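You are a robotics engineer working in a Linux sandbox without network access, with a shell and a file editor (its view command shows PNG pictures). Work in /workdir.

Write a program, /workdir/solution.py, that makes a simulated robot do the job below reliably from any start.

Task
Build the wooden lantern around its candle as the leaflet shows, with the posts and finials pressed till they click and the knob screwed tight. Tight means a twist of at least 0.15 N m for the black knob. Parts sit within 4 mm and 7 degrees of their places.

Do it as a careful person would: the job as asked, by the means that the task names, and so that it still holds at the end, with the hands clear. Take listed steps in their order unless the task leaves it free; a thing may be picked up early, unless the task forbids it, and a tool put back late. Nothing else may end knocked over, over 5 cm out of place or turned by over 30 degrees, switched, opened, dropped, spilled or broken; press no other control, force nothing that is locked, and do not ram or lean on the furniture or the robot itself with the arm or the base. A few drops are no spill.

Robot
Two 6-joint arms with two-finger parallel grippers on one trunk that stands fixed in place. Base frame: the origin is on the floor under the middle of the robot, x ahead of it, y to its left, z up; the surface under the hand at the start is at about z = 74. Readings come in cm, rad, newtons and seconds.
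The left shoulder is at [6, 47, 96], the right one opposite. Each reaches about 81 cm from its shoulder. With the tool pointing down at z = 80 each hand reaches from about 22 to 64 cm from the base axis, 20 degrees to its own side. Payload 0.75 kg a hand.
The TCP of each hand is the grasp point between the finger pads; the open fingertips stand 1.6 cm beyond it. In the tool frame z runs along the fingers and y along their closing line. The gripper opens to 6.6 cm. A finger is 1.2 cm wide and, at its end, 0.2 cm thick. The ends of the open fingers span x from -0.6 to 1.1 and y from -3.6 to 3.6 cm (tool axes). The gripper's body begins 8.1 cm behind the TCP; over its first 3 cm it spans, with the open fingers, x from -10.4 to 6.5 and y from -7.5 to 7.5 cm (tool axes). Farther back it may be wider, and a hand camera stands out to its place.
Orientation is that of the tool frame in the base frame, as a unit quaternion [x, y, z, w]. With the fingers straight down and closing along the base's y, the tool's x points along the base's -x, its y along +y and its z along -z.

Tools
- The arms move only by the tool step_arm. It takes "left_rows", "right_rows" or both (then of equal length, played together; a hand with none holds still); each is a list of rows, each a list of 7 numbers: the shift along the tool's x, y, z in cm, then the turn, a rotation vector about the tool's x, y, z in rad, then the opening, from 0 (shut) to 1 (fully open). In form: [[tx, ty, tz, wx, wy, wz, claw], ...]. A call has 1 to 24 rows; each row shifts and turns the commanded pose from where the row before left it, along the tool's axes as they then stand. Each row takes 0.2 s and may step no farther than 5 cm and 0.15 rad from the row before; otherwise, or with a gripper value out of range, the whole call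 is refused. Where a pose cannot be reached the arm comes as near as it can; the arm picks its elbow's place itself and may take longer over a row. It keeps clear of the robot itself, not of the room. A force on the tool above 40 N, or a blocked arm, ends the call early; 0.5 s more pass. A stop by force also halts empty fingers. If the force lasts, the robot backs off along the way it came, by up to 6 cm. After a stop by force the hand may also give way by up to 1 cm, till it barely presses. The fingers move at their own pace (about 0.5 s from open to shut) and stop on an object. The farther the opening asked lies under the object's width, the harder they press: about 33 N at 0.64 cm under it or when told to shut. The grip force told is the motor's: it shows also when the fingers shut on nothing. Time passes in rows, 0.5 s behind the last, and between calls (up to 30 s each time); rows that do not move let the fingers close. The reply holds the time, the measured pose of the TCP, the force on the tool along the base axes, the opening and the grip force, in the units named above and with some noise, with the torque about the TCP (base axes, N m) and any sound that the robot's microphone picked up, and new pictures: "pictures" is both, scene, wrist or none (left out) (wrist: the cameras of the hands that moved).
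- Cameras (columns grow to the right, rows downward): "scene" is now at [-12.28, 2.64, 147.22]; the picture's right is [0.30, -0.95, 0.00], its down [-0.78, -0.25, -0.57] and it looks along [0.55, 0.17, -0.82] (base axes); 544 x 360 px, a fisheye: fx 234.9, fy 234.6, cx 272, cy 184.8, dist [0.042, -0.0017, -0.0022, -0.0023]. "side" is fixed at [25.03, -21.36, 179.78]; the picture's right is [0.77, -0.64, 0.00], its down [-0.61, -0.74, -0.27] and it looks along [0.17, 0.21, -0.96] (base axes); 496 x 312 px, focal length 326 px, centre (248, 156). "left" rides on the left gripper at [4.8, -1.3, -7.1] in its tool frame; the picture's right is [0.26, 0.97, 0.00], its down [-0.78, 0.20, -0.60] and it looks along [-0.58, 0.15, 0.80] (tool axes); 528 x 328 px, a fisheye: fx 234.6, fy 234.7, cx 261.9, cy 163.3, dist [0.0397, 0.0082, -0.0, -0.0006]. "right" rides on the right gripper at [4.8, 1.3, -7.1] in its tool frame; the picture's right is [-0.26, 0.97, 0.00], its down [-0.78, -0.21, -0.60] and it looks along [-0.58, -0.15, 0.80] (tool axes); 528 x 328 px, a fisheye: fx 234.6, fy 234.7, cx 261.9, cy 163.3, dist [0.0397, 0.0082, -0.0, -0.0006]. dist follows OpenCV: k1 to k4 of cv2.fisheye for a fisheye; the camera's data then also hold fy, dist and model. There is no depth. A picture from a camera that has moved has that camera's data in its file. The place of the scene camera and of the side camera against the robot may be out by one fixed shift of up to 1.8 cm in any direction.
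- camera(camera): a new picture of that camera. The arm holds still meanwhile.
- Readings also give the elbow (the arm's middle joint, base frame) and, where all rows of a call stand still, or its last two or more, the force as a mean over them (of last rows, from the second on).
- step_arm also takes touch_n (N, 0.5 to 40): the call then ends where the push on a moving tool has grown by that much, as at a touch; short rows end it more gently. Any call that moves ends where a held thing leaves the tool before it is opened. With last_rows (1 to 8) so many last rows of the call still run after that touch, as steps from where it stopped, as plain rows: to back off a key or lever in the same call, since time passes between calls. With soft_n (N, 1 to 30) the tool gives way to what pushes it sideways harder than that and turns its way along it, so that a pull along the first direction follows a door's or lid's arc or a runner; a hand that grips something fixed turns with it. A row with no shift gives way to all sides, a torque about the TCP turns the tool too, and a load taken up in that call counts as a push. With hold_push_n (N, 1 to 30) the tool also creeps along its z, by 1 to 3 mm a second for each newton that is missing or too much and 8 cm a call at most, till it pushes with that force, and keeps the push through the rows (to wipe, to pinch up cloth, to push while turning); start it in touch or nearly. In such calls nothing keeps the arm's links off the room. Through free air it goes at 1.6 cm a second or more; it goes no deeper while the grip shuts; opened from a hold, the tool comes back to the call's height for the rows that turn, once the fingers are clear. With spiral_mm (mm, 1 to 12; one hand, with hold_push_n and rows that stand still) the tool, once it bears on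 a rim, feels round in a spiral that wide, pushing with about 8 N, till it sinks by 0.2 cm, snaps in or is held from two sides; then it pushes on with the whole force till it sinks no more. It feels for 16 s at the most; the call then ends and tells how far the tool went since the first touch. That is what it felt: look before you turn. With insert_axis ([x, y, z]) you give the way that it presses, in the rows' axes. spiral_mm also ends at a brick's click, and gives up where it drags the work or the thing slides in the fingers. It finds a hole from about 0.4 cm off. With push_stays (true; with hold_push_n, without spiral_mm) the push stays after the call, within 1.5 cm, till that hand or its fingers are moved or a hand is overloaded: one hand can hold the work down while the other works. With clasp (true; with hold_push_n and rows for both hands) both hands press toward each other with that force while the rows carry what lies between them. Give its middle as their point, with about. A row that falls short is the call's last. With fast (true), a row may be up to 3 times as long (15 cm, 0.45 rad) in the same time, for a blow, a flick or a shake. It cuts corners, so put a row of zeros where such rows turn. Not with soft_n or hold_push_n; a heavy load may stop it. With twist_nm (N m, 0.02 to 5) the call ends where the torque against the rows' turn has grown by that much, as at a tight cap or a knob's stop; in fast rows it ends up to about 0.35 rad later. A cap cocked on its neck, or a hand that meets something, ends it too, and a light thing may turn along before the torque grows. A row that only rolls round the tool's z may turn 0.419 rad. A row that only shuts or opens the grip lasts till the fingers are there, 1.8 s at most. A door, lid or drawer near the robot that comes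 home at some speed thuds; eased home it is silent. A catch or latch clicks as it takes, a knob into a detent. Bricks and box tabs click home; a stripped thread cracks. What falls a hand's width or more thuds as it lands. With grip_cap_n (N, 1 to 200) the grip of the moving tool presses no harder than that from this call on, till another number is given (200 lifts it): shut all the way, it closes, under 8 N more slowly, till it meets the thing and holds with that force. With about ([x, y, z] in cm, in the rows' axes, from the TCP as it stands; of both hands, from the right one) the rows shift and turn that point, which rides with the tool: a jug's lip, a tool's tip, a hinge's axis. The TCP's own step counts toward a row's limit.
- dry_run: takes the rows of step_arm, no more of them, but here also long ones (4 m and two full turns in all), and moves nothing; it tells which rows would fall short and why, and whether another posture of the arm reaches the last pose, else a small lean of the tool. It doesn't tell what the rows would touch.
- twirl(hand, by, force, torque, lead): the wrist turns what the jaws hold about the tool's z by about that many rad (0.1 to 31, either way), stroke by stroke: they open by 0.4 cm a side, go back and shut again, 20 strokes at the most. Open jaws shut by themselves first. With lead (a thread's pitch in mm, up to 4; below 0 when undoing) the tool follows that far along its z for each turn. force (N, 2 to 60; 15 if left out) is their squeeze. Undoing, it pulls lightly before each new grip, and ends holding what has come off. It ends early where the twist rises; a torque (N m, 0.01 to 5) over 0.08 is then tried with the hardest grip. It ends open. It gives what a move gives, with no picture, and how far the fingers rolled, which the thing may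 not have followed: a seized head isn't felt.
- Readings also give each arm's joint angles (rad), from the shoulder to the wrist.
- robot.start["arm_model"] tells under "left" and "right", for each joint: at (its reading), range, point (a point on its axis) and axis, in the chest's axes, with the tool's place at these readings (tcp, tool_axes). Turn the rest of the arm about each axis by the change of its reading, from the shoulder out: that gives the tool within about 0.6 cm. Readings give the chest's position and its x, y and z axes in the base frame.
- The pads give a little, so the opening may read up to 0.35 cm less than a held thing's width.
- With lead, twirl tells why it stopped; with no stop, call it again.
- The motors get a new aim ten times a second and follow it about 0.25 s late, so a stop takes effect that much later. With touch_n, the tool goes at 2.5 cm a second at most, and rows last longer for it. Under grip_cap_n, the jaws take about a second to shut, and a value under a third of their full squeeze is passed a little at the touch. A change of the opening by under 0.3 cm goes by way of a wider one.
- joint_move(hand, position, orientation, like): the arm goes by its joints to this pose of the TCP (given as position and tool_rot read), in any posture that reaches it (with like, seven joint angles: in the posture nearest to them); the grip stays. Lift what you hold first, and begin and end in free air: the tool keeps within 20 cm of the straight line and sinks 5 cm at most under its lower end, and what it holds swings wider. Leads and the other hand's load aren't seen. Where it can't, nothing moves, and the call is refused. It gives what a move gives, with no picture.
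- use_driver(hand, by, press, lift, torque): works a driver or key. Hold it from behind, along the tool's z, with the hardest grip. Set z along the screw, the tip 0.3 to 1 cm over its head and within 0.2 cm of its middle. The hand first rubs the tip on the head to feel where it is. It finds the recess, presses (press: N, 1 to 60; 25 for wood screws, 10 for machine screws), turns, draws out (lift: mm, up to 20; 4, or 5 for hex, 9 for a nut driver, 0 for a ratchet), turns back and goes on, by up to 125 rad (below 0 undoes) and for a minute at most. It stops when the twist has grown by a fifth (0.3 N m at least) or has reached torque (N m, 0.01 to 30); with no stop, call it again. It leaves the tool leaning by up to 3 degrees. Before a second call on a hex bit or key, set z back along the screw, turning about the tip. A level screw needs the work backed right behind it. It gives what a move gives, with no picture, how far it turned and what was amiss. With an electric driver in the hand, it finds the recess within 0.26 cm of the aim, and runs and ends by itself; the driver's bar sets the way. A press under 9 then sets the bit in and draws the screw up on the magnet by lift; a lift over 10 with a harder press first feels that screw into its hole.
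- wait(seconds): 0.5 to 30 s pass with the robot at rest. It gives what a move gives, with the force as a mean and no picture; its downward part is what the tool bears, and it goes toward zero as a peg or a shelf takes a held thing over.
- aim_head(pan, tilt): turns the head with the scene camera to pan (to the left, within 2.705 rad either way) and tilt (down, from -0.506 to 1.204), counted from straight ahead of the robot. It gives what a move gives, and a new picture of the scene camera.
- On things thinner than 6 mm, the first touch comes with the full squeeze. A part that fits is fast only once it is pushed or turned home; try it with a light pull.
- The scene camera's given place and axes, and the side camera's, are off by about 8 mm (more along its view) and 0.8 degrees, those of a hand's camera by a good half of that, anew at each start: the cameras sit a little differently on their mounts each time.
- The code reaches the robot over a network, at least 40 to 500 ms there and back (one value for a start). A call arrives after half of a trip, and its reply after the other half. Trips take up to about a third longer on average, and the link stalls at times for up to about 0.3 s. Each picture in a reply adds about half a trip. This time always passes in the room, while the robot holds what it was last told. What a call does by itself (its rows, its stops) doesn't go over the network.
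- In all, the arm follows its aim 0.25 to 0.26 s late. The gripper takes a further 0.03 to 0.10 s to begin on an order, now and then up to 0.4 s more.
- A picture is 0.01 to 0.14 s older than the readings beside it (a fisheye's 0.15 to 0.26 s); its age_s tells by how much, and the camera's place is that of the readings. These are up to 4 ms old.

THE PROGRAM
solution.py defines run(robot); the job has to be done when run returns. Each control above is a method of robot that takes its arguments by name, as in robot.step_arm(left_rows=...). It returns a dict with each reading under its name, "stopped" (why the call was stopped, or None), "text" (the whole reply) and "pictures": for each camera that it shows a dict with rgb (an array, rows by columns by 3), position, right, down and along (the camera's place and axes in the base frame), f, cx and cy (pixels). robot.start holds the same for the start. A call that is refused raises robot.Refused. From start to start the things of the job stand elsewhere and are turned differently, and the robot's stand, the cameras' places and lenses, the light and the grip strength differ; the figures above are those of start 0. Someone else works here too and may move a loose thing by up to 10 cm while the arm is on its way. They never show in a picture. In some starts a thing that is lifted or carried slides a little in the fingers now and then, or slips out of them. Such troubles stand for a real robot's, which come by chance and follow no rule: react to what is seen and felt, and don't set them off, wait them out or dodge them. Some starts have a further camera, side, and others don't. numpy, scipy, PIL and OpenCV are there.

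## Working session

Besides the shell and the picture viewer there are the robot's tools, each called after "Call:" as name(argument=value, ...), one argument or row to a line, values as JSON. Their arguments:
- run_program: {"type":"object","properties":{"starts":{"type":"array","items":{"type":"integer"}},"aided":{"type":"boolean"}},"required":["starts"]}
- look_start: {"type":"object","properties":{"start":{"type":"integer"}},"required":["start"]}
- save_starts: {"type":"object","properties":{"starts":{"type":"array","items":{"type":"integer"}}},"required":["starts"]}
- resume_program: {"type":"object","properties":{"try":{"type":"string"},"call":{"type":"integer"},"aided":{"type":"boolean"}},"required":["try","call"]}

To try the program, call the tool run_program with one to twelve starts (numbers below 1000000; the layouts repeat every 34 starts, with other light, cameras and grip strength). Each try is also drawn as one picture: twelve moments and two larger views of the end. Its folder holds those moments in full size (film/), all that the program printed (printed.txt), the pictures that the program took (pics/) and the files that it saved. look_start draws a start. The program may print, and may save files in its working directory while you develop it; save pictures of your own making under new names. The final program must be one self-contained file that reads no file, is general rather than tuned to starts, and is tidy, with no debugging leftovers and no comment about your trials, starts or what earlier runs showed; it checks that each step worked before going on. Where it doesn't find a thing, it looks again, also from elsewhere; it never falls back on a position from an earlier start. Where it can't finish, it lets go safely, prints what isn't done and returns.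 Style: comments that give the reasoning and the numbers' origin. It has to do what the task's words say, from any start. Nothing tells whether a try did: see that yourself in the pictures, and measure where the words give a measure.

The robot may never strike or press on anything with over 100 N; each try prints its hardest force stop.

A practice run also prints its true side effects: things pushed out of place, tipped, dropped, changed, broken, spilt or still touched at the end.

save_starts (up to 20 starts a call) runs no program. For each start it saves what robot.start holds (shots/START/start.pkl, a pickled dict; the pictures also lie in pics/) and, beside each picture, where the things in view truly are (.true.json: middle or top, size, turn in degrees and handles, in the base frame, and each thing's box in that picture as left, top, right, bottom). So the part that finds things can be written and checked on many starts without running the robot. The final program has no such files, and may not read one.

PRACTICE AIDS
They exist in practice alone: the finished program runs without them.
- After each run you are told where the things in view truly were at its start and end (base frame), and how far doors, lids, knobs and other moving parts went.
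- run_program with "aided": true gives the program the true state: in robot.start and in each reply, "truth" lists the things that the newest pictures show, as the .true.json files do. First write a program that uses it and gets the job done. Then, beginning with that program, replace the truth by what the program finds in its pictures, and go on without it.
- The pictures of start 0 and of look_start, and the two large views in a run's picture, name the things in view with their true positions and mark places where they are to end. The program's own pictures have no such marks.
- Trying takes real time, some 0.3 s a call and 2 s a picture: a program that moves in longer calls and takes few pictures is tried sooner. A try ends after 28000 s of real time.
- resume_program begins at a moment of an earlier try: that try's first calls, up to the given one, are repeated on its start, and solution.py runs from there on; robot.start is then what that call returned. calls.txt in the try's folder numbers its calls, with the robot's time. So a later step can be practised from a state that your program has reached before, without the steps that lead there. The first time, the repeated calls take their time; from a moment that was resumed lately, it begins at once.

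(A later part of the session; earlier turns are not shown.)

```bash
cd /workdir && cat src/d_*.py src/e_*.py
```

```text
# ---------------------------------------------------------------- finding things

def box_corners(middle, half):
    return middle + half * np.array(list(itertools.product((-1, 1), repeat=3)))


class Finder:
    """Finds things in pictures whose poses are known: by colour in a view from above, then by edges."""
    # For each kind: its colour, the height at which it is widest, that width, and whether it is round.
    LOOKS = {'tray': (GREEN, 1.0, TRAY_SIZE, False), 'base': (BROWN, 1.6, (14.5, 14.5), False),
             'roof': (WHITE, 2.8, (13.2, 13.2), False), 'candle': (CREAM, 5.0, (4.4, 4.4), True),
             'dish': (BROWN, 1.3, (5.8, 5.8), True), 'bead': (WHITE, 1.9, (2.1, 2.1), True),
             'knob': (BLACK, 1.8, (3.0, 3.0), True), 'finial': (BLACK, 1.2, (1.8, 1.8), True),
             **{name: (BROWN, 1.1, (wide, wide), False) for name, wide in BLOCK_WIDTHS.items()}}
    AREA = np.array([[14.0, -78.0], [92.0, 70.0]])   # all of the table that either arm can reach

    def __init__(self, world):
        self.world = world
        self.probe = Thing(world, None, pose(), np.zeros(6))   # stands in for a guess while it is tested
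        self.front = None   # the table's front edge, as x = front[0] + front[1] * y

    def floor_at(self, place):
        """The height of what a thing would stand on here."""
        for tray in self.world.of('tray'):
            if (abs(carry(inverse(tray.pose()), place)[:2]) < np.array(TRAY_SIZE) / 2).all():
                return TABLE + TRAY_FLOOR
        return TABLE

    def on_table(self, places, margin=0.0):
        return places[..., 0] > self.front[0] + self.front[1] * places[..., 1] + margin

    def from_above(self, pictures, colour, height, cell, known=()):
        """The colour on a level plane and how well each cell was seen, leaving out what known things hide."""
        x, y = (np.arange(low, high, cell) for low, high in self.AREA.T)
        grid = np.stack(np.meshgrid(x, y, [TABLE + height], indexing='ij'), -1)[:, :, 0]
        total, weight = np.zeros(grid.shape[:2], np.float32), np.zeros(grid.shape[:2], np.float32)
        coarse = grid[::4, ::4]   # the projection is smooth, so every fourth cell is enough
        index = np.mgrid[:len(x), :len(y)].astype(np.float32) / 4
        for picture in pictures:
            free = picture.free.copy()
            for thing in known:
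                for block in thing.shape.blocks:
                    picture.blot(free, carry(thing.pose(), box_corners(*block)), 1)
            way = picture.T[:3, 3] - coarse
            sharpness = np.maximum(way[..., 2], 0) ** 4 / norm(way) ** 6 * 30 ** 2   # near and steep counts most
            maps = np.dstack([picture.pixels(coarse), sharpness]).astype(np.float32)
            u, v, sharpness = cv2.split(cv2.remap(maps, index[1], index[0], cv2.INTER_LINEAR, borderMode=cv2.BORDER_REPLICATE))
            seen = sharpness * cv2.remap(free, u, v, cv2.INTER_NEAREST)
            total += seen * cv2.remap(picture.paint[colour], u, v, cv2.INTER_LINEAR) / 255
            weight += seen
        return grid, total / (weight + 1e-6), np.minimum(weight / 0.02, 1)

    def find_front_edge(self, pictures):
        """The table begins where the brown floor and the robot's black stand end."""
        grid, brown, seen = self.from_above(pictures, BROWN, 0, 0.5)
        off = (brown + self.from_above(pictures, BLACK, 0, 0.5)[1] > 0.5) * seen
        on = seen - off
        split = (np.cumsum(off - 1.5 * on, 0)[:70]).argmax(0)
        columns = np.flatnonzero((abs(grid[0, :, 1]) < 45) & (split > 0) & (seen[split + 3, np.arange(len(split))] > 0.9))
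        x, y = grid[split[columns], columns, 0] + 0.25, grid[0, columns, 1]
        lines = [(np.median(x - slope * y), slope) for slope in np.arange(-0.3, 0.3, 0.01)]
        self.front = min(lines, key=lambda line: np.minimum(abs(x - line[0] - line[1] * y), 1.5).sum())

    def find_leaflet(self, picture):
        """The leaflet is the one leaning sheet that is full of print and has plain wall around it."""
        light = picture.tones[..., 0].astype(np.float32)
        printed = cv2.morphologyEx(light, cv2.MORPH_BLACKHAT, np.ones((7, 7))) > 0.15 * cv2.dilate(light, np.ones((7, 7)))
        printed = cv2.blur(cv2.morphologyEx(printed.astype(np.float32), cv2.MORPH_CLOSE, np.ones((9, 9))), (3, 3))
        wide, high = SHAPES['leaflet'].half[1], SHAPES['leaflet'].height
        sheet = [(0, y, z) for y in np.linspace(2 - wide, wide - 2, 10) for z in np.linspace(2, high - 2, 8)]
        around = [(0, y, z) for y in (-wide - 0.5, wide + 0.5) for z in np.linspace(8, high, 10)]
        around += [(0, y, high + 1) for y in np.linspace(-wide, wide, 12)]
        places = np.mgrid[52:84:0.7, -25:25:0.7, TABLE:TABLE + 1].reshape(3, -1).T
        options = []
        for yaw in np.arange(-0.3, 0.31, 0.05):
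            R = about_z(yaw) @ about_y(LEAFLET_LEAN)
            inside, outside = (picture.sample(printed, picture.pixels(places[:, None] + np.array(points) @ R.T)).mean(1)
                               for points in (sheet, around))
            options.append(((inside - outside).max(), pose(places[(inside - outside).argmax()], R)))
        return self.world.add('leaflet', max(options, key=lambda option: option[0])[1], spread(1.0, 0.01, 0.01, 0.04))

    def guesses(self, kind, pictures, count, known):
        """The poses at which the kind's colour fills its outline and stops there, best first."""
        colour, height, size, is_round = self.LOOKS[kind]
        cell = max(0.25, size[0] / 24)
        grid, paint, seen = self.from_above(pictures, colour, height, cell, known)
        band = max(0.7, size[0] / 10)
        half = int((norm(size) / 2 + band) / cell) + 1
        cells = np.mgrid[-half:half + 1, -half:half + 1].transpose(1, 2, 0) * cell
        yaws = [0] if is_round else np.radians(np.arange(-30, 31, 5) if kind == 'tray' else np.arange(-45, 45, 10))
        scores = []
        for yaw in yaws:
            beyond = norm(cells) - size[0] / 2 if is_round else (abs(cells @ about_z(yaw)[:2, :2]) - np.array(size) / 2).max(-1)
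            means = []
            for kernel, doubt in (((beyond < 0) & (beyond > -2 * band), 0.25), ((beyond > 0) & (beyond < band), 0.05)):
                kernel = (kernel / kernel.sum()).astype(np.float32)
                means.append(cv2.filter2D(paint * seen, -1, kernel) / (cv2.filter2D(seen, -1, kernel) * (1 - doubt) + doubt))
            scores.append(means[0] - means[1])
        best = np.max(scores, 0)
        if self.front is not None:
            best *= self.on_table(grid)
        found = []
        for _ in range(count):
            i, j = np.unravel_index(best.argmax(), best.shape)
            if best[i, j] < 0.2:
                break
            place = grid[i, j] * [1, 1, 0]
            floor = TABLE if kind in ('tray', 'base') else TABLE + 1.4 if kind == 'roof' else self.floor_at(place)
            found.append((float(best[i, j]), upright(place + floor * UP, yaws[np.argmax([score[i, j] for score in scores])])))
            best[norm(grid[..., :2] - place[:2]) < 0.7 * size[1]] = 0
        return found

    def settle(self, thing, pictures, doubt):
        """Fits one thing to its four best pictures; returns the share of its edges found, and how many were sought."""
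        start, prior, middle = thing.pose(), np.diag(np.asarray(doubt, float) ** -2), thing.middle()
        others = [(other.shape, other.pose()) for other in self.world.things if other is not thing]
        sights = []
        for picture in sorted(pictures, key=lambda picture: norm(picture.T[:3, 3] - middle)):
            if len(sights) < 4 and picture.has(picture.free, picture.pixels(middle)):
                sights += [sight for sight in [Sight(picture, thing, start, others)] if sight.count >= 10]
        for reach in (16, 12, 8, 5, 3.5, 2.5)[2 * (thing.shape.height < 5):] if sights else ():
            for sight in sights:
                sight.project(thing.pose())
                sight.search(reach)
            to_middle = np.block([[np.eye(3), skew(thing.pose()[:3, 3] - thing.middle())], [np.zeros((3, 3)), np.eye(3)]])
            H, g = (sum(terms) for terms in zip(*(sight.evidence() for sight in sights)))
            step = np.linalg.solve(to_middle.T @ H @ to_middle + prior, to_middle.T @ g + prior @ step_to(start, thing.pose()))
            thing.put(nudged(thing.pose(), step), doubt)
        return agreement(sights), sum(sight.worth.sum() for sight in sights)

    def find(self, kinds, pictures):
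        """Adds to the world those of the kinds that show in the pictures, the clearest first."""
        kinds, found = list(kinds), []
        for group in (('roof', 'candle'), tuple(self.LOOKS)):   # tall things hide small ones
            options, known = [], [thing for thing in self.world.things if thing.kind not in ('tray', 'wall', 'stand')]
            for kind in sorted(set(kinds) & set(group)):
                self.probe.kind, self.probe.shape = kind, SHAPES[kind]
                for score, T in self.guesses(kind, pictures, kinds.count(kind) + 3, known):
                    self.probe.put(T, self.doubt(kind, 0.6))
                    share, worth = self.settle(self.probe, pictures, self.doubt(kind, 0.6))
                    options.append((share * worth / (worth + 4) + 0.3 * score, kind, self.probe.pose()))
            for merit, kind, T in sorted(options, key=lambda option: -option[0]):
                taken = any(norm(T[:2, 3] - thing.pose()[:2, 3]) < 0.8 * max(thing.shape.half[0], SHAPES[kind].half[0])
                            for thing in found if thing.kind != 'roof')
                if merit > 0.6 and kind in kinds and not taken:
                    found.append(self.world.add(kind, T, self.doubt(kind, 0.25)))
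                    kinds.remove(kind)
        return found

    @staticmethod
    def doubt(kind, shift):
        """Loose parts stand flat, but the roof may lie askew on a rim or on other parts."""
        return spread(shift, shift, shift / 5, shift / 4) if kind == 'roof' else spread(shift, 0.02, 0.003, shift / 3)


# ---------------------------------------------------------------- keeping clear

def skin(shape, spacing):
    """Points all over a shape's surface."""
    found = []
    for (middle, half), rounded in zip(shape.blocks, shape.rounding):
        grid = np.stack(np.meshgrid(*(np.linspace(-1, 1, int(2 * h / spacing) + 2) for h in half)), -1).reshape(-1, 3)
        grid = grid[abs(grid).max(1) > 0.999]
        if rounded:
            grid[:, :2] *= (abs(grid[:, :2]).max(1) / (norm(grid[:, :2]) + 1e-9))[:, None]
        found.append(middle + grid * half)
    return np.vstack(found)


def bulk(gap, load=None):
    """The hand, with its load as a shape and a pose in the tool frame, as balls: rows of x, y, z and radius."""
    sections = np.array(FINGER)[::-1]
    points = []
    for z in (1.6, 1.1, 0.5, -0.3, -1.2, -2.3, -3.4, -4.7, -5.9, -7.0):
        back, front, thick = (np.interp(z, sections[:, 0], sections[:, k]) for k in (1, 2, 3))
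        points += [(x, side * (gap / 2 + y), z, 0) for side in (-1, 1)
                   for x in (back, (back + front) / 2, front) for y in (0, thick / 2, thick)]
    balls = [points, np.pad(GRIPPER_SKIN, ((0, 0), (0, 1)), constant_values=0.6)]
    if load is not None:
        shape, T = load
        balls.append(np.pad(carry(T, skin(shape, np.clip(shape.radius / 4, 0.6, 1.6))), ((0, 0), (0, 1))))
    return np.vstack(balls)


GRIPPER_SKIN = skin(SHAPES['gripper'], 2.4)


class Room:
    """The table and what stands on it, as boxes with rounded upright edges."""
    FAR = 5.0   # gaps wider than this are not told apart

    def __init__(self, placed):
        blocks = [(T[:3, :3], carry(T, middle), half, rounded) for shape, T in placed
                  for (middle, half), rounded in zip(shape.blocks, shape.rounding)]
        self.axes, self.middles, halves, self.rounding = map(np.array, zip(*blocks))
        self.cores = halves - np.outer(self.rounding, [1, 1, 0])
        self.extents = (abs(self.axes) @ halves[..., None])[..., 0] + self.FAR

    def gap(self, T, balls, upward=1.0):
        """The least gap round the balls at pose T. Gaps above a thing count upward times their size."""
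        points, radii = carry(T, balls[:, :3]), balls[:, 3]
        near = ((self.middles + self.extents > points.min(0)) & (self.middles - self.extents < points.max(0))).all(1)
        out = abs((points - self.middles[near, None]) @ self.axes[near]) - self.cores[near, None]
        x, y = out[..., 0], out[..., 1]
        side = np.hypot(np.maximum(x, 0), np.maximum(y, 0)) + np.minimum(np.maximum(x, y), 0) - self.rounding[near, None]
        gaps = np.maximum(side - radii, (out[..., 2] - radii) * upward)
        return min(gaps.min(initial=self.FAR), (points[:, 2] - radii - TABLE).min() * upward)


def apart(T0, T1):
    """How far the hand's outermost parts, some 25 cm round the TCP, move between two poses."""
    step = step_to(T1, T0)
    return np.hypot(norm(step[:3]), 25 * norm(step[3:]))


class Router:
    """Finds a way through the room for one hand, as straight runs of its joints."""

    def __init__(self, hand, room, balls):
        self.hand, self.room, self.balls = hand, room, balls

    def gap(self, q):
        T, points, _ = linkage(self.hand.side, q)
        forearm = np.c_[np.linspace(points[2], points[3], 8), np.full(8, 4.0)]
        return min(self.room.gap(self.hand.pose(q), self.balls), self.room.gap(pose(), forearm))

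    def length(self, q0, q1):
        poses = [linkage(self.hand.side, q)[0] for q in np.linspace(q0, q1, 4)]
        return sum(apart(a, b) for a, b in zip(poses, poses[1:])) + 1e-3

    def run(self, q0, q1, least):
        """Rows from q0 to q1, slow at both ends and near things, and their cost; None if the gap is too small."""
        length, done, cost, rows, gap = self.length(q0, q1), 0.0, 0.0, [], self.gap(q0)
        while done < length:
            step = min(np.clip(0.9 * gap, 0.7, 3.2), 0.6 + 0.7 * done, 0.25 + 0.5 * (length - done))
            done = min(done + step, length)
            rows.append(q0 + (q1 - q0) * done / length)
            gap = self.gap(rows[-1])
            if gap < least:
                return None, np.inf
            cost += step * (1 + 3 * max(3.0 - gap, 0) ** 2)   # soft joints sway by a centimetre or two
        return rows, cost

    def lifted(self, q, height):
        """The posture raised by this height, and drawn in where the arm is too short for that."""
        T = shifted(linkage(self.hand.side, q)[0], height * UP)
        wrist = T[:3, 3] - T[:3, 2] * HAND_LENGTH - SHOULDER[self.hand.side]
        too_far = norm(wrist[:2]) - np.sqrt(max(57.5 ** 2 - wrist[2] ** 2, 0))
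        return joints_for(self.hand.side, shifted(T, -max(too_far, 0) * unit(wrist * [1, 1, 0])))

    def way(self, q0, q1):
        least = min(0.8, self.gap(q0) - 0.25, self.gap(q1) - 0.25)
        stops = [q0, q1] + [self.lifted(q, height) for q in (q0, q1) for height in (3, 7, 12, 18, 25)]
        stops.append(self.lifted((q0 + q1) / 2, 20))
        chance, runs = np.random.default_rng(0), {}
        for _ in range(3):
            stops = stops[:2] + [q for q in stops[2:] if np.isfinite(strain(q)) and self.gap(q) > least]
            poses = [linkage(self.hand.side, q)[0] for q in stops]
            costs = np.array([[runs[a.tobytes(), b.tobytes()][1] if (a.tobytes(), b.tobytes()) in runs
                               else max(apart(Ta, Tb), 25 * abs(a - b)[5]) for b, Tb in zip(stops, poses)]
                              for a, Ta in zip(stops, poses)])
            while True:   # only the runs of the cheapest way are tried out, till one holds no surprise
                total, before = dijkstra(costs + 8, indices=0, return_predecessors=True)
                if not np.isfinite(total[1]):
                    break
                legs = [(before[1], 1)]
                while legs[0][0]:
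                    legs.insert(0, (before[legs[0][0]], legs[0][0]))
                keys = [(stops[i].tobytes(), stops[j].tobytes()) for i, j in legs]
                if all(key in runs for key in keys):
                    return [q for key in keys for q in runs[key][0]]
                for (i, j), key in zip(legs, keys):
                    if key not in runs:
                        runs[key] = self.run(stops[i], stops[j], least)
                        costs[i, j] = runs[key][1]
            stops += [self.lifted(q + chance.normal(0, [0.15, 0.15, 0.2, 0.2, 0.3, 0.6]), chance.uniform(0, 15))
                      for q in (q0, q1) for _ in range(10)]
        raise Trouble(f'the {self.hand.side} hand has no clear way')
```

```bash
cd /workdir && cat src/f_*.py src/g_*.py
```

```text
# ---------------------------------------------------------------- one arm

def camera_pose(data):
    U, _, V = np.linalg.svd(np.array([data['right'], data['down'], data['along']]).T)
    return pose(data['position'], U @ V)


class Hand:
    """Moves one arm, whose joints trail their commands by friction and sag.

    A joint only follows once its command leads it by a certain angle. That lead is added to each
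    command, for the direction that the joint is to go in, and is learnt anew from each free move.
    """
    # The leads in rad, measured on these arms: the middle between both directions and half their
    # difference, each as a constant and as a share of the joint's load.
    SAG = np.array([[0, -4, -4, 0, -1, 1], [0, -9.5, -8, 0, 0, 0]]) / 1000
    PLAY = np.array([[2.1, 3.5, 2.5, 1.2, 2, 1.2], [0, 7.5, 5, 0, 0, 0]]) / 1000
    SCATTER = np.array([1.2, 2, 2.5, 3, 3.5, 3]) / 1000   # of a lead from move to move
    STIFFNESS = np.array([70, 265, 240, 70, 190, 20])   # N m a rad, measured by pressing
    TICK = 0.00153   # the step of the joint readings
    OPEN = 6.6

    def __init__(self, robot, world, side, hands):
        self.robot, self.side, self.hands = robot, side, hands
        start = robot.start
        self.wrist = Wrist(world, side, self.angles(start))
        mount = inverse(self.told(start)) @ camera_pose(start['pictures'][side])
        self.camera = Camera(world, mount, [0.35, 0.35, 0.5] + [0.006] * 3, self.wrist)   # the task's mounting error
        self.fingers = Thing(world, 'fingers', pose(), [0.08] * 3 + [0.002] * 3, self.wrist)
        self.claw, self.held, self.heard = 1.0, None, []
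        self.way, self.learnt = np.zeros(6), np.zeros((6, 2))   # for each joint: more sag, more play
        self.unsure = np.tile(np.diag([0.003, 0.002]) ** 2, (6, 1, 1))
        self.read(start)
        self.assume(self.q)
        self.window = Picture(start['pictures'][side], self.camera)
        self.hide(self.window)
        self.window.free = cv2.erode(self.window.free, np.ones((21, 21)))   # aims miss by some 10 px

    def told(self, reply):
        return pose(reply[f'{self.side}_position'], Rotation.from_quat(reply[f'{self.side}_tool_rot']).as_matrix())

    def angles(self, reply):
        """The joint angles. They read in steps of 1.5 mrad; the tool's pose is told more finely and fills these in."""
        q = np.array(reply[f'{self.side}_joint angles'])[READINGS] * SIGNS[self.side]
        weights = 0.0005 / np.repeat([0.01, 0.0007], 3)
        slopes = np.vstack([jacobian(self.side, q) * weights[:, None], np.eye(6)])
        misses = np.pad(step_to(self.told(reply), linkage(self.side, q)[0]) * weights, (0, 6))
        return q + np.linalg.lstsq(slopes, misses, rcond=None)[0]

    @property
    def q(self):
        return self.wrist.q

    def read(self, reply):
        q = self.angles(reply)
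        if abs(q - self.q).max() > 0.0006:   # less than that is the readings' own noise
            self.wrist.read(q)
        self.gap = reply[f'{self.side}_finger_gap']

    def call(self, tool, **arguments):
        reply = getattr(self.robot, tool)(**arguments)
        for hand in self.hands.values():
            hand.read(reply)
        self.heard += [sound for line in re.findall('heard: (.*)', reply['text']) for sound in line.split(', ')]
        return reply

    def pose(self, q=None):
        """Where the fingers truly are, now or at the readings q."""
        return self.wrist.pose(q) @ self.fingers.local()

    def posture(self, T):
        """Roughly the readings at any number of poses; good enough to judge their strain."""
        errors = self.wrist.world.x[self.wrist.errors]
        return joints_for(self.side, pose(-errors[9:12]) @ T) - errors[:6]

    def joints(self, T, near=None):
        """The readings at which the fingers truly have the pose T, by Newton's method."""
        q = self.posture(T) if near is None else near
        for _ in range(6):
            miss = step_to(T, self.pose(q))
            if norm(miss * [1, 1, 1, 20, 20, 20]) < 0.005:
                break
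            q = q + np.clip(np.linalg.solve(jacobian(self.side, q), miss), -0.3, 0.3)
        if norm(miss[:3]) > 0.1 or q[2] < CRANK + 0.2 or q[4] < 0.12 or (q < LOWEST).any() or (q > HIGHEST).any():
            raise Trouble(f'the {self.side} hand cannot reach there')
        return q

    def balls(self, gap=None):
        load = self.held and (self.held.shape, inverse(self.pose()) @ self.held.pose())
        return bulk(self.gap if gap is None else gap, load)

    def solids(self, q=None):
        """The hand and forearm as obstacles for the other hand."""
        _, points, axes = linkage(self.side, self.q if q is None else q)
        forearm = pose(points[2], np.c_[cross(axes[2], axes[3]), axes[2], axes[3]])
        return [(SHAPES['gripper'], self.pose(q)), (SHAPES['fingers'], self.pose(q)), (SHAPES['forearm'], forearm)]

    def lead(self, q, way):
        load = loads(self.side, q)
        return (self.SAG[0] + self.SAG[1] * load + self.learnt[:, 0]
                + way * (self.PLAY[0] + self.PLAY[1] * abs(load) + self.learnt[:, 1]))

    def learn(self, before, asked):
        """A small Kalman filter for each joint. One that has stuck shows only that it needs more than it got."""
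        surprise = self.command - self.q - self.lead(self.q, self.way)
        stuck = abs(self.q - before) < 0.5 * self.TICK
        self.unsure += np.diag([0.0006, 0.0002]) ** 2 * (1 + 10 * min(norm(self.q - before), 1))
        for k in np.flatnonzero(asked & ~(stuck & (surprise * self.way < 0))):
            lever = np.array([1, self.way[k]])
            gain = self.unsure[k] @ lever / (lever @ self.unsure[k] @ lever + self.SCATTER[k] ** 2)
            self.learnt[k] += gain * np.clip(surprise[k] + stuck[k] * self.way[k] * self.TICK, -0.01, 0.01)
            self.unsure[k] -= np.outer(gain, lever @ self.unsure[k])

    def rows(self, command):
        """The rows from the last command to this one, each within the tool's limits.

        The robot keeps steps to 0.01 cm and 0.01 degree; they are rounded here, or the remainders would add up.
        """
        count, rows = int(apart(self.aim, linkage(self.side, command)[0]) / 3.6) + 1, []
        for q in np.linspace(self.command, command, count + 1)[1:]:
            step = step_to(inverse(self.aim) @ linkage(self.side, q)[0], pose())
            shift, spin = step[:3].round(2), np.radians(np.degrees(step[3:]).round(2))
            self.aim = self.aim @ pose(shift, turn(spin))
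            rows.append([*shift.tolist(), *spin.tolist(), self.claw])
        self.command = command
        return rows

    def play(self, rows):
        for k in range(0, len(rows), 24):
            reply = self.call('step_arm', **{f'{self.side}_rows': rows[k:k + 24]}, pictures='none')
            if reply['stopped'] or 'out of reach' in reply['text']:
                self.assume(self.q)
                raise Trouble(f'the {self.side} arm was stopped: {reply["stopped"] or "out of reach"}')

    def follow(self, path, free=True, start=None):
        """Takes the joints through the readings of the path. Only a free move teaches their leads."""
        rows, before, moved = [], self.q, np.zeros(6, bool)
        at = self.q if start is None else start
        for q in path:
            going = abs(q - at) > 0.5 * self.TICK
            self.way, at, moved = np.where(going, np.sign(q - at), self.way), np.where(going, q, at), moved | going
            rows += self.rows(np.where(moved, q + self.lead(q, self.way), self.command))
        self.meant = path[-1]
        self.play(rows + self.rows(self.command))
        if free:
            self.learn(before, moved)

    def line(self, T, step, q=None, slow=True):
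        """Readings along the straight line to T, from here or from the readings q, slowing down towards its end."""
        start, path, done = self.pose(q), [self.q if q is None else q], 0.0
        length = apart(start, T) + 1e-6
        while done < length:
            done = min(done + min(step, 0.12 + 0.5 * (length - done) if slow else step), length)
            path.append(self.joints(nudged(start, step_to(T, start) * done / length), path[-1]))
        return path[1:]

    def move(self, T, step=1.0, within=0.3, tries=3):
        """Goes straight to T through free air, and makes good what is missing."""
        for _ in range(tries):
            self.follow(self.line(T, step))
            if apart(self.pose(), T) < within:
                return

    def open(self, gap):
        claw = float(np.clip(gap / self.OPEN, 0, 1))
        if claw != self.claw:
            self.claw = claw
            self.play(self.rows(self.command) * 2)

    def hover(self, T, tries):
        """Comes down to T from just above it, with every joint wound up in the way that it takes downwards.

        That repeats to half a millimetre. The leads become the mean of what these tries have needed.
        """
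        q = self.joints(T, self.q)
        down = -np.linalg.inv(jacobian(self.side, q))[:, 2]
        self.way = self.way if tries else np.where(down < 0, -1.0, 1.0)
        above = q - 0.5 * down - 0.005 * self.way
        back, forth = (above + self.lead(q, sign * self.way) for sign in (-1, 1))
        commands = [(self.command + back) / 2, back, back, (back + forth) / 2, *np.linspace(forth, forth + q - above, 5)]
        self.meant = q
        self.play([row for command in commands + commands[-1:] for row in self.rows(command)])
        self.learnt[:, 0] += (q - self.q) / (min(tries, 2) + 1.2)

    def sink(self, depth, step):
        """Goes on straight down from where the last move was meant to end; returns how far it is held up."""
        path = self.line(shifted(self.pose(self.meant), -depth * UP), step, self.meant, slow=False)
        self.follow(path, free=False, start=self.meant)
        return self.pose()[2, 3] - self.pose(self.meant)[2, 3]

    def press(self, force):
        """Presses straight down from where the tool rests, by loading each joint with its share of the force."""
        torques = -force * jacobian(self.side, self.q)[2] / 100
        command = self.q + self.lead(self.q, np.sign(torques) * (abs(torques) > 0.3)) + torques / self.STIFFNESS
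        self.play([row for q in np.linspace(self.command, command, 5)[1:] for row in self.rows(q)])

    def assume(self, command):
        self.command, self.meant, self.aim = command, self.q, linkage(self.side, command)[0]

    def reckon(self):
        """Gives the arm a command that is known here: rows only tell it steps from its last one."""
        self.assume(self.q + self.lead(self.q, np.zeros(6)))
        self.call('joint_move', hand=self.side, position=self.aim[:3, 3].tolist(),
                  orientation=Rotation.from_matrix(self.aim[:3, :3]).as_quat().tolist(),
                  like=np.insert(self.command * SIGNS[self.side], 2, 0).tolist())

    def sees(self, poses, points):
        """Which of the points the camera would show beside the open fingers, from each of the hand's poses."""
        cameras = poses @ self.camera.local()
        spots = self.window.pixels(carry(self.window.T, (points - cameras[:, None, :3, 3]) @ cameras[:, :3, :3]))
        return self.window.has(self.window.free, spots)

    def hide(self, picture):
        """Leaves this hand and its forearm out of the picture."""
        own = picture.camera is self.camera
        for side in (-1, 1):
            corners = [carry(self.pose(), section) for section in finger_corners(self.gap, side)]
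            for near, far in zip(corners, corners[1:]):
                picture.blot(picture.free, np.vstack([near, far]), 3 if own else 1)
        for shape, T in [] if own else self.solids()[::2]:
            for block in shape.blocks:
                corners = carry(T, box_corners(*block))
                if (carry(inverse(picture.T), corners)[:, 2] > 1).all():
                    picture.blot(picture.free, corners, 2)


# ---------------------------------------------------------------- looking about

LOOSE = ['dish', 'candle', 'roof', *BLOCK_WIDTHS, 'bead', 'knob'] + ['finial'] * 4   # the parts that have no rack


class Bench:
    """Both hands, and what their cameras have shown of the table."""
    # The right hand's first views, mirrored for the left: the TCP from the middle between the
    # trays, tilt and roll. The first shows both trays and the base; then the roll changes by
    # degrees, so that each view's error is small by what the ones before have taught.
    SURVEY = [(0, -16, 27, 0.6, -2.9), (8, -40, 27, 0.6, -2.9), (-8, -52, 27, 0.5, -2.9), (-14, -10, 28, 0.5, -2.9),
              (-6, -24, 24, 0.15, -1.7), (-14, -10, 24, 0.2, -0.7), (-18, -26, 24, 0, 0.9), (-20, -46, 26, -0.2, 0)]
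    CLEAR_VIEWS = unit(np.array([[-0.22, 0, 1], [-0.42, 0, 1]]))   # in the tool frame: over and between the fingertips

    def __init__(self, robot):
        self.world, self.hands, self.head = World(), {}, None
        self.finder = Finder(self.world)
        self.stand = self.world.add('stand', pose(), np.zeros(6))
        for side in HANDS:
            self.hands[side] = Hand(robot, self.world, side, self.hands)

    def other(self, hand):
        return self.hands['left' if hand.side == 'right' else 'right']

    def placed(self, without=()):
        """Shapes and poses of all that is not in a hand."""
        return [(thing.shape, thing.pose()) for thing in self.world.things
                if thing not in without and not any(thing is hand.held for hand in self.hands.values())]

    def travel(self, hand, q):
        room = Room(self.placed() + self.other(hand).solids())
        if abs(q - hand.q).max() > hand.TICK:
            hand.follow(Router(hand, room, hand.balls()).way(hand.q, q))

    def aimed(self, hand, place, tilt, roll):
        """The readings for a pose that is given for the right hand, or its mirror image for the left."""
        sign = 1 if hand.side == 'right' else -1
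        place = np.array(place) * [1, sign, 1]
        way = place - SHOULDER[hand.side]
        return hand.posture(pose(place, tool_axes(np.arctan2(way[1], way[0]), tilt, sign * roll)))

    def park(self, hand):
        self.travel(hand, self.aimed(hand, (30, -50, 108), 0, 0))

    def look(self, hand, tries=2):
        """Takes a picture with a hand's camera and learns from it."""
        picture = Picture(hand.robot.camera(camera=hand.side)['pictures'][hand.side], hand.camera)
        if hand.gap > 3 and not hand.held:
            hand.fingers.shape = finger_shape(hand.gap)
            self.world.study(picture, [hand.fingers], 1)
        for either in self.hands.values():
            either.hide(picture)
        world = self.world
        things = [thing for thing in world.things if thing.kind not in ('leaflet', 'wall', 'stand')]
        before = world.x.copy(), world.P.copy()
        picture.sights = world.study(picture, things, tries)
        for thing, slips in self.slips():
            share = agreement([picture.sights[other] for other in things if other is thing or other.under(thing)])
            if share < 0.6 and picture.sights[thing].worth.sum() > 12:
                better, unknowns = world.trace(picture, thing, slips)
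                if better > max(share + 0.08, 0.5):
                    world.x, world.P = before
                    world.x[thing.unknowns] = unknowns
                    world.P[thing.unknowns, thing.unknowns] += 0.1 * slips.T @ slips
                    before = world.x.copy(), world.P.copy()
                    picture.sights = world.study(picture, things, tries)
        return picture

    def slips(self):
        """What can move unfelt, with its three likeliest steps: a part in the fingers, and the base on the table."""
        for part in filter(None, (hand.held for hand in self.hands.values())):
            pivot = np.array([0, 0.1, 0])
            yield part, np.array([[*cross(pivot, part.local()[:3, 3] - TIP / 2), *pivot], [0.4, 0, 0, 0, 0, 0], [0, 0, 0.5, 0, 0, 0]])
        for base in self.world.of('base'):
            if base.parent is None:
                yield base, np.diag([0.8, 0.8, 0, 0, 0, 0.1])[[0, 1, 5]]

    def look_with_head(self):
        data = self.hands['left'].call('aim_head', pan=0, tilt=0.9)['pictures']['scene']
        self.head = self.head or Camera(self.world, camera_pose(data), [0.8] * 3 + [0.012] * 3)   # the task's error
        picture = Picture(data, self.head)
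        for hand in self.hands.values():
            hand.hide(picture)
        return picture

    def find_trays(self):
        """Finds the large things from the head, and with them what stands in the trays' racks."""
        world, picture = self.world, self.look_with_head()
        trays, bases = (self.finder.guesses(kind, [picture], count, []) for kind, count in (('tray', 2), ('base', 1)))
        if len(trays) < 2 or not bases:
            raise Trouble('the trays and the base are not to be seen')
        rough, exact = spread(1.5, 0.02, 0.002, 0.08), spread(0.2, 0.01, 0.001, 0.005)
        left, right = (world.add('tray', T, rough) for _, T in sorted(trays, key=lambda guess: -guess[1][1, 3]))
        world.add('base', bases[0][1], rough)
        rack = world.add('rack', pose(), exact, left)
        world.add('sticks', pose(), exact, right)
        for x in RACK_PLACES:
            world.add('post', pose((x, POST_ROW, TRAY_FLOOR)), spread(0.1, 0.01, 0.006, 0.02), rack)
            world.add('panel', upright((x, PANEL_ROW, TRAY_FLOOR), np.pi / 2), spread(0.15, 0.01, 0.015, 0.015), rack)
        world.study(picture, world.of('tray', 'base'))
        self.finder.find_leaflet(picture)
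        world.add('wall', shifted(pose(right.pose()[:3, 3]), (0, -42, 0)), np.zeros(6))   # the nearest that the wall stands
        return picture

    def sweep(self):
        """Pictures of the whole table from both hands."""
        middle = np.mean([tray.pose()[:3, 3] for tray in self.world.of('tray')], 0)
        pictures = []
        for hand in self.hands.values():
            self.park(self.other(hand))
            for *offset, tilt, roll in self.SURVEY:
                q = self.aimed(hand, middle * [0.5, 0.5 if hand.side == 'right' else -0.5, 1] + [26, 0, 0] + offset, tilt, roll)
                if np.isfinite(strain(q)):
                    self.travel(hand, q)
                    pictures.append(self.look(hand, tries=8))
        return pictures

    def survey(self):
        for hand in self.hands.values():
            hand.reckon()
        for hand in self.hands.values():
            self.park(hand)
        from_head = self.find_trays()
        pictures = self.sweep() + [from_head]
        self.world.study(from_head, self.world.of('tray', 'base', 'rack', 'post', 'panel'))
        self.finder.find_front_edge(pictures)
        self.finder.find(LOOSE, pictures)

    def search(self, kind, near):
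        """Looks for a thing from several sides of the place where it was last, then all over the table."""
        pictures, hands = [], sorted(self.hands.values(), key=lambda hand: norm(near - SHOULDER[hand.side]))
        around = box_corners(near, np.array([7, 7, 0]))
        for hand in [hands[0], hands[0], hands[1], hands[1]]:
            with contextlib.suppress(Trouble):
                eyes = [picture.T[:3, 3] for picture in pictures]
                self.travel(hand, self.viewpoint(hand, around, 1.1, self.other(hand).solids(), unlike=eyes))
                pictures.append(self.look(hand, tries=8))
                if self.finder.find([kind], pictures):
                    return True
        return bool(self.finder.find([kind], pictures + self.sweep()))

    def viewpoint(self, hand, points, slope, keep_off=(), in_the_way=(), along=None, unlike=()):
        """A posture in which the camera looks down on the points at about this slope.

        The hand stays clear of the shapes to keep off. It looks rather along a level line, if one
        is given, and not from where the eyes were that it is to be unlike.
        """
        target, mount = points.mean(0), hand.camera.local()[:3, 3]
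        way, poses = target - SHOULDER[hand.side], [hand.pose()]
        for swing, tilt, roll in itertools.product(np.arange(-0.9, 1, 0.3), np.arange(0, 1.5, 0.2), (0, -0.8, 0.8, -1.6, 1.6, -2.7, 2.7)):
            R = tool_axes(np.arctan2(way[1], way[0]) + swing, tilt, roll)
            poses += [pose(target - R @ (distance * aim + mount), R) for distance in (19, 22, 26, 30, 35) for aim in self.CLEAR_VIEWS]
        poses = np.array(poses)
        postures, eyes = hand.posture(poses), poses[:, :3, 3] + poses[:, :3, :3] @ mount
        postures[0] = hand.q
        rays, travel = unit(eyes - target), norm((postures - hand.q) * [1, 1, 1, 0.5, 0.5, 0.3])
        shown = hand.sees(poses, points)
        costs = (0.5 * strain(postures) + norm(eyes - target) / 8 + 4 * (np.arcsin(rays[:, 2]) - slope) ** 2
                 + 0.2 * travel + 0.3 * (travel > 0) + 6 * (1 - shown.mean(1)))
        if along is not None:
            costs += 1.5 * (1 - (unit(rays[:, :2]) @ unit(along[:2])) ** 2)
        for eye in unlike:
            costs += 6 * ramp(rays @ unit(eye - target), 0.8, 1)
        router = Router(hand, Room(self.placed() + list(keep_off)), bulk(hand.OPEN))
        screens = [(shape, inverse(T)) for shape, T in [*in_the_way, (self.stand.shape, pose())]]
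        best, tested = (np.inf, None), 0
        for k in np.argsort(costs):
            if costs[k] >= best[0] or tested > 60:
                break
            gap = router.gap(postures[k])
            if gap > 2.0:
                hidden = np.any([shape.hides(carry(back, points), carry(back, eyes[k])) for shape, back in screens], 0)
                best, tested = min(best, (costs[k] + 0.5 * max(4 - gap, 0) + 5 * (hidden & shown[k]).mean(), k)), tested + 1
        if best[1] is None:
            raise Trouble(f'the {hand.side} hand finds no place to look from')
        return postures[best[1]]
```

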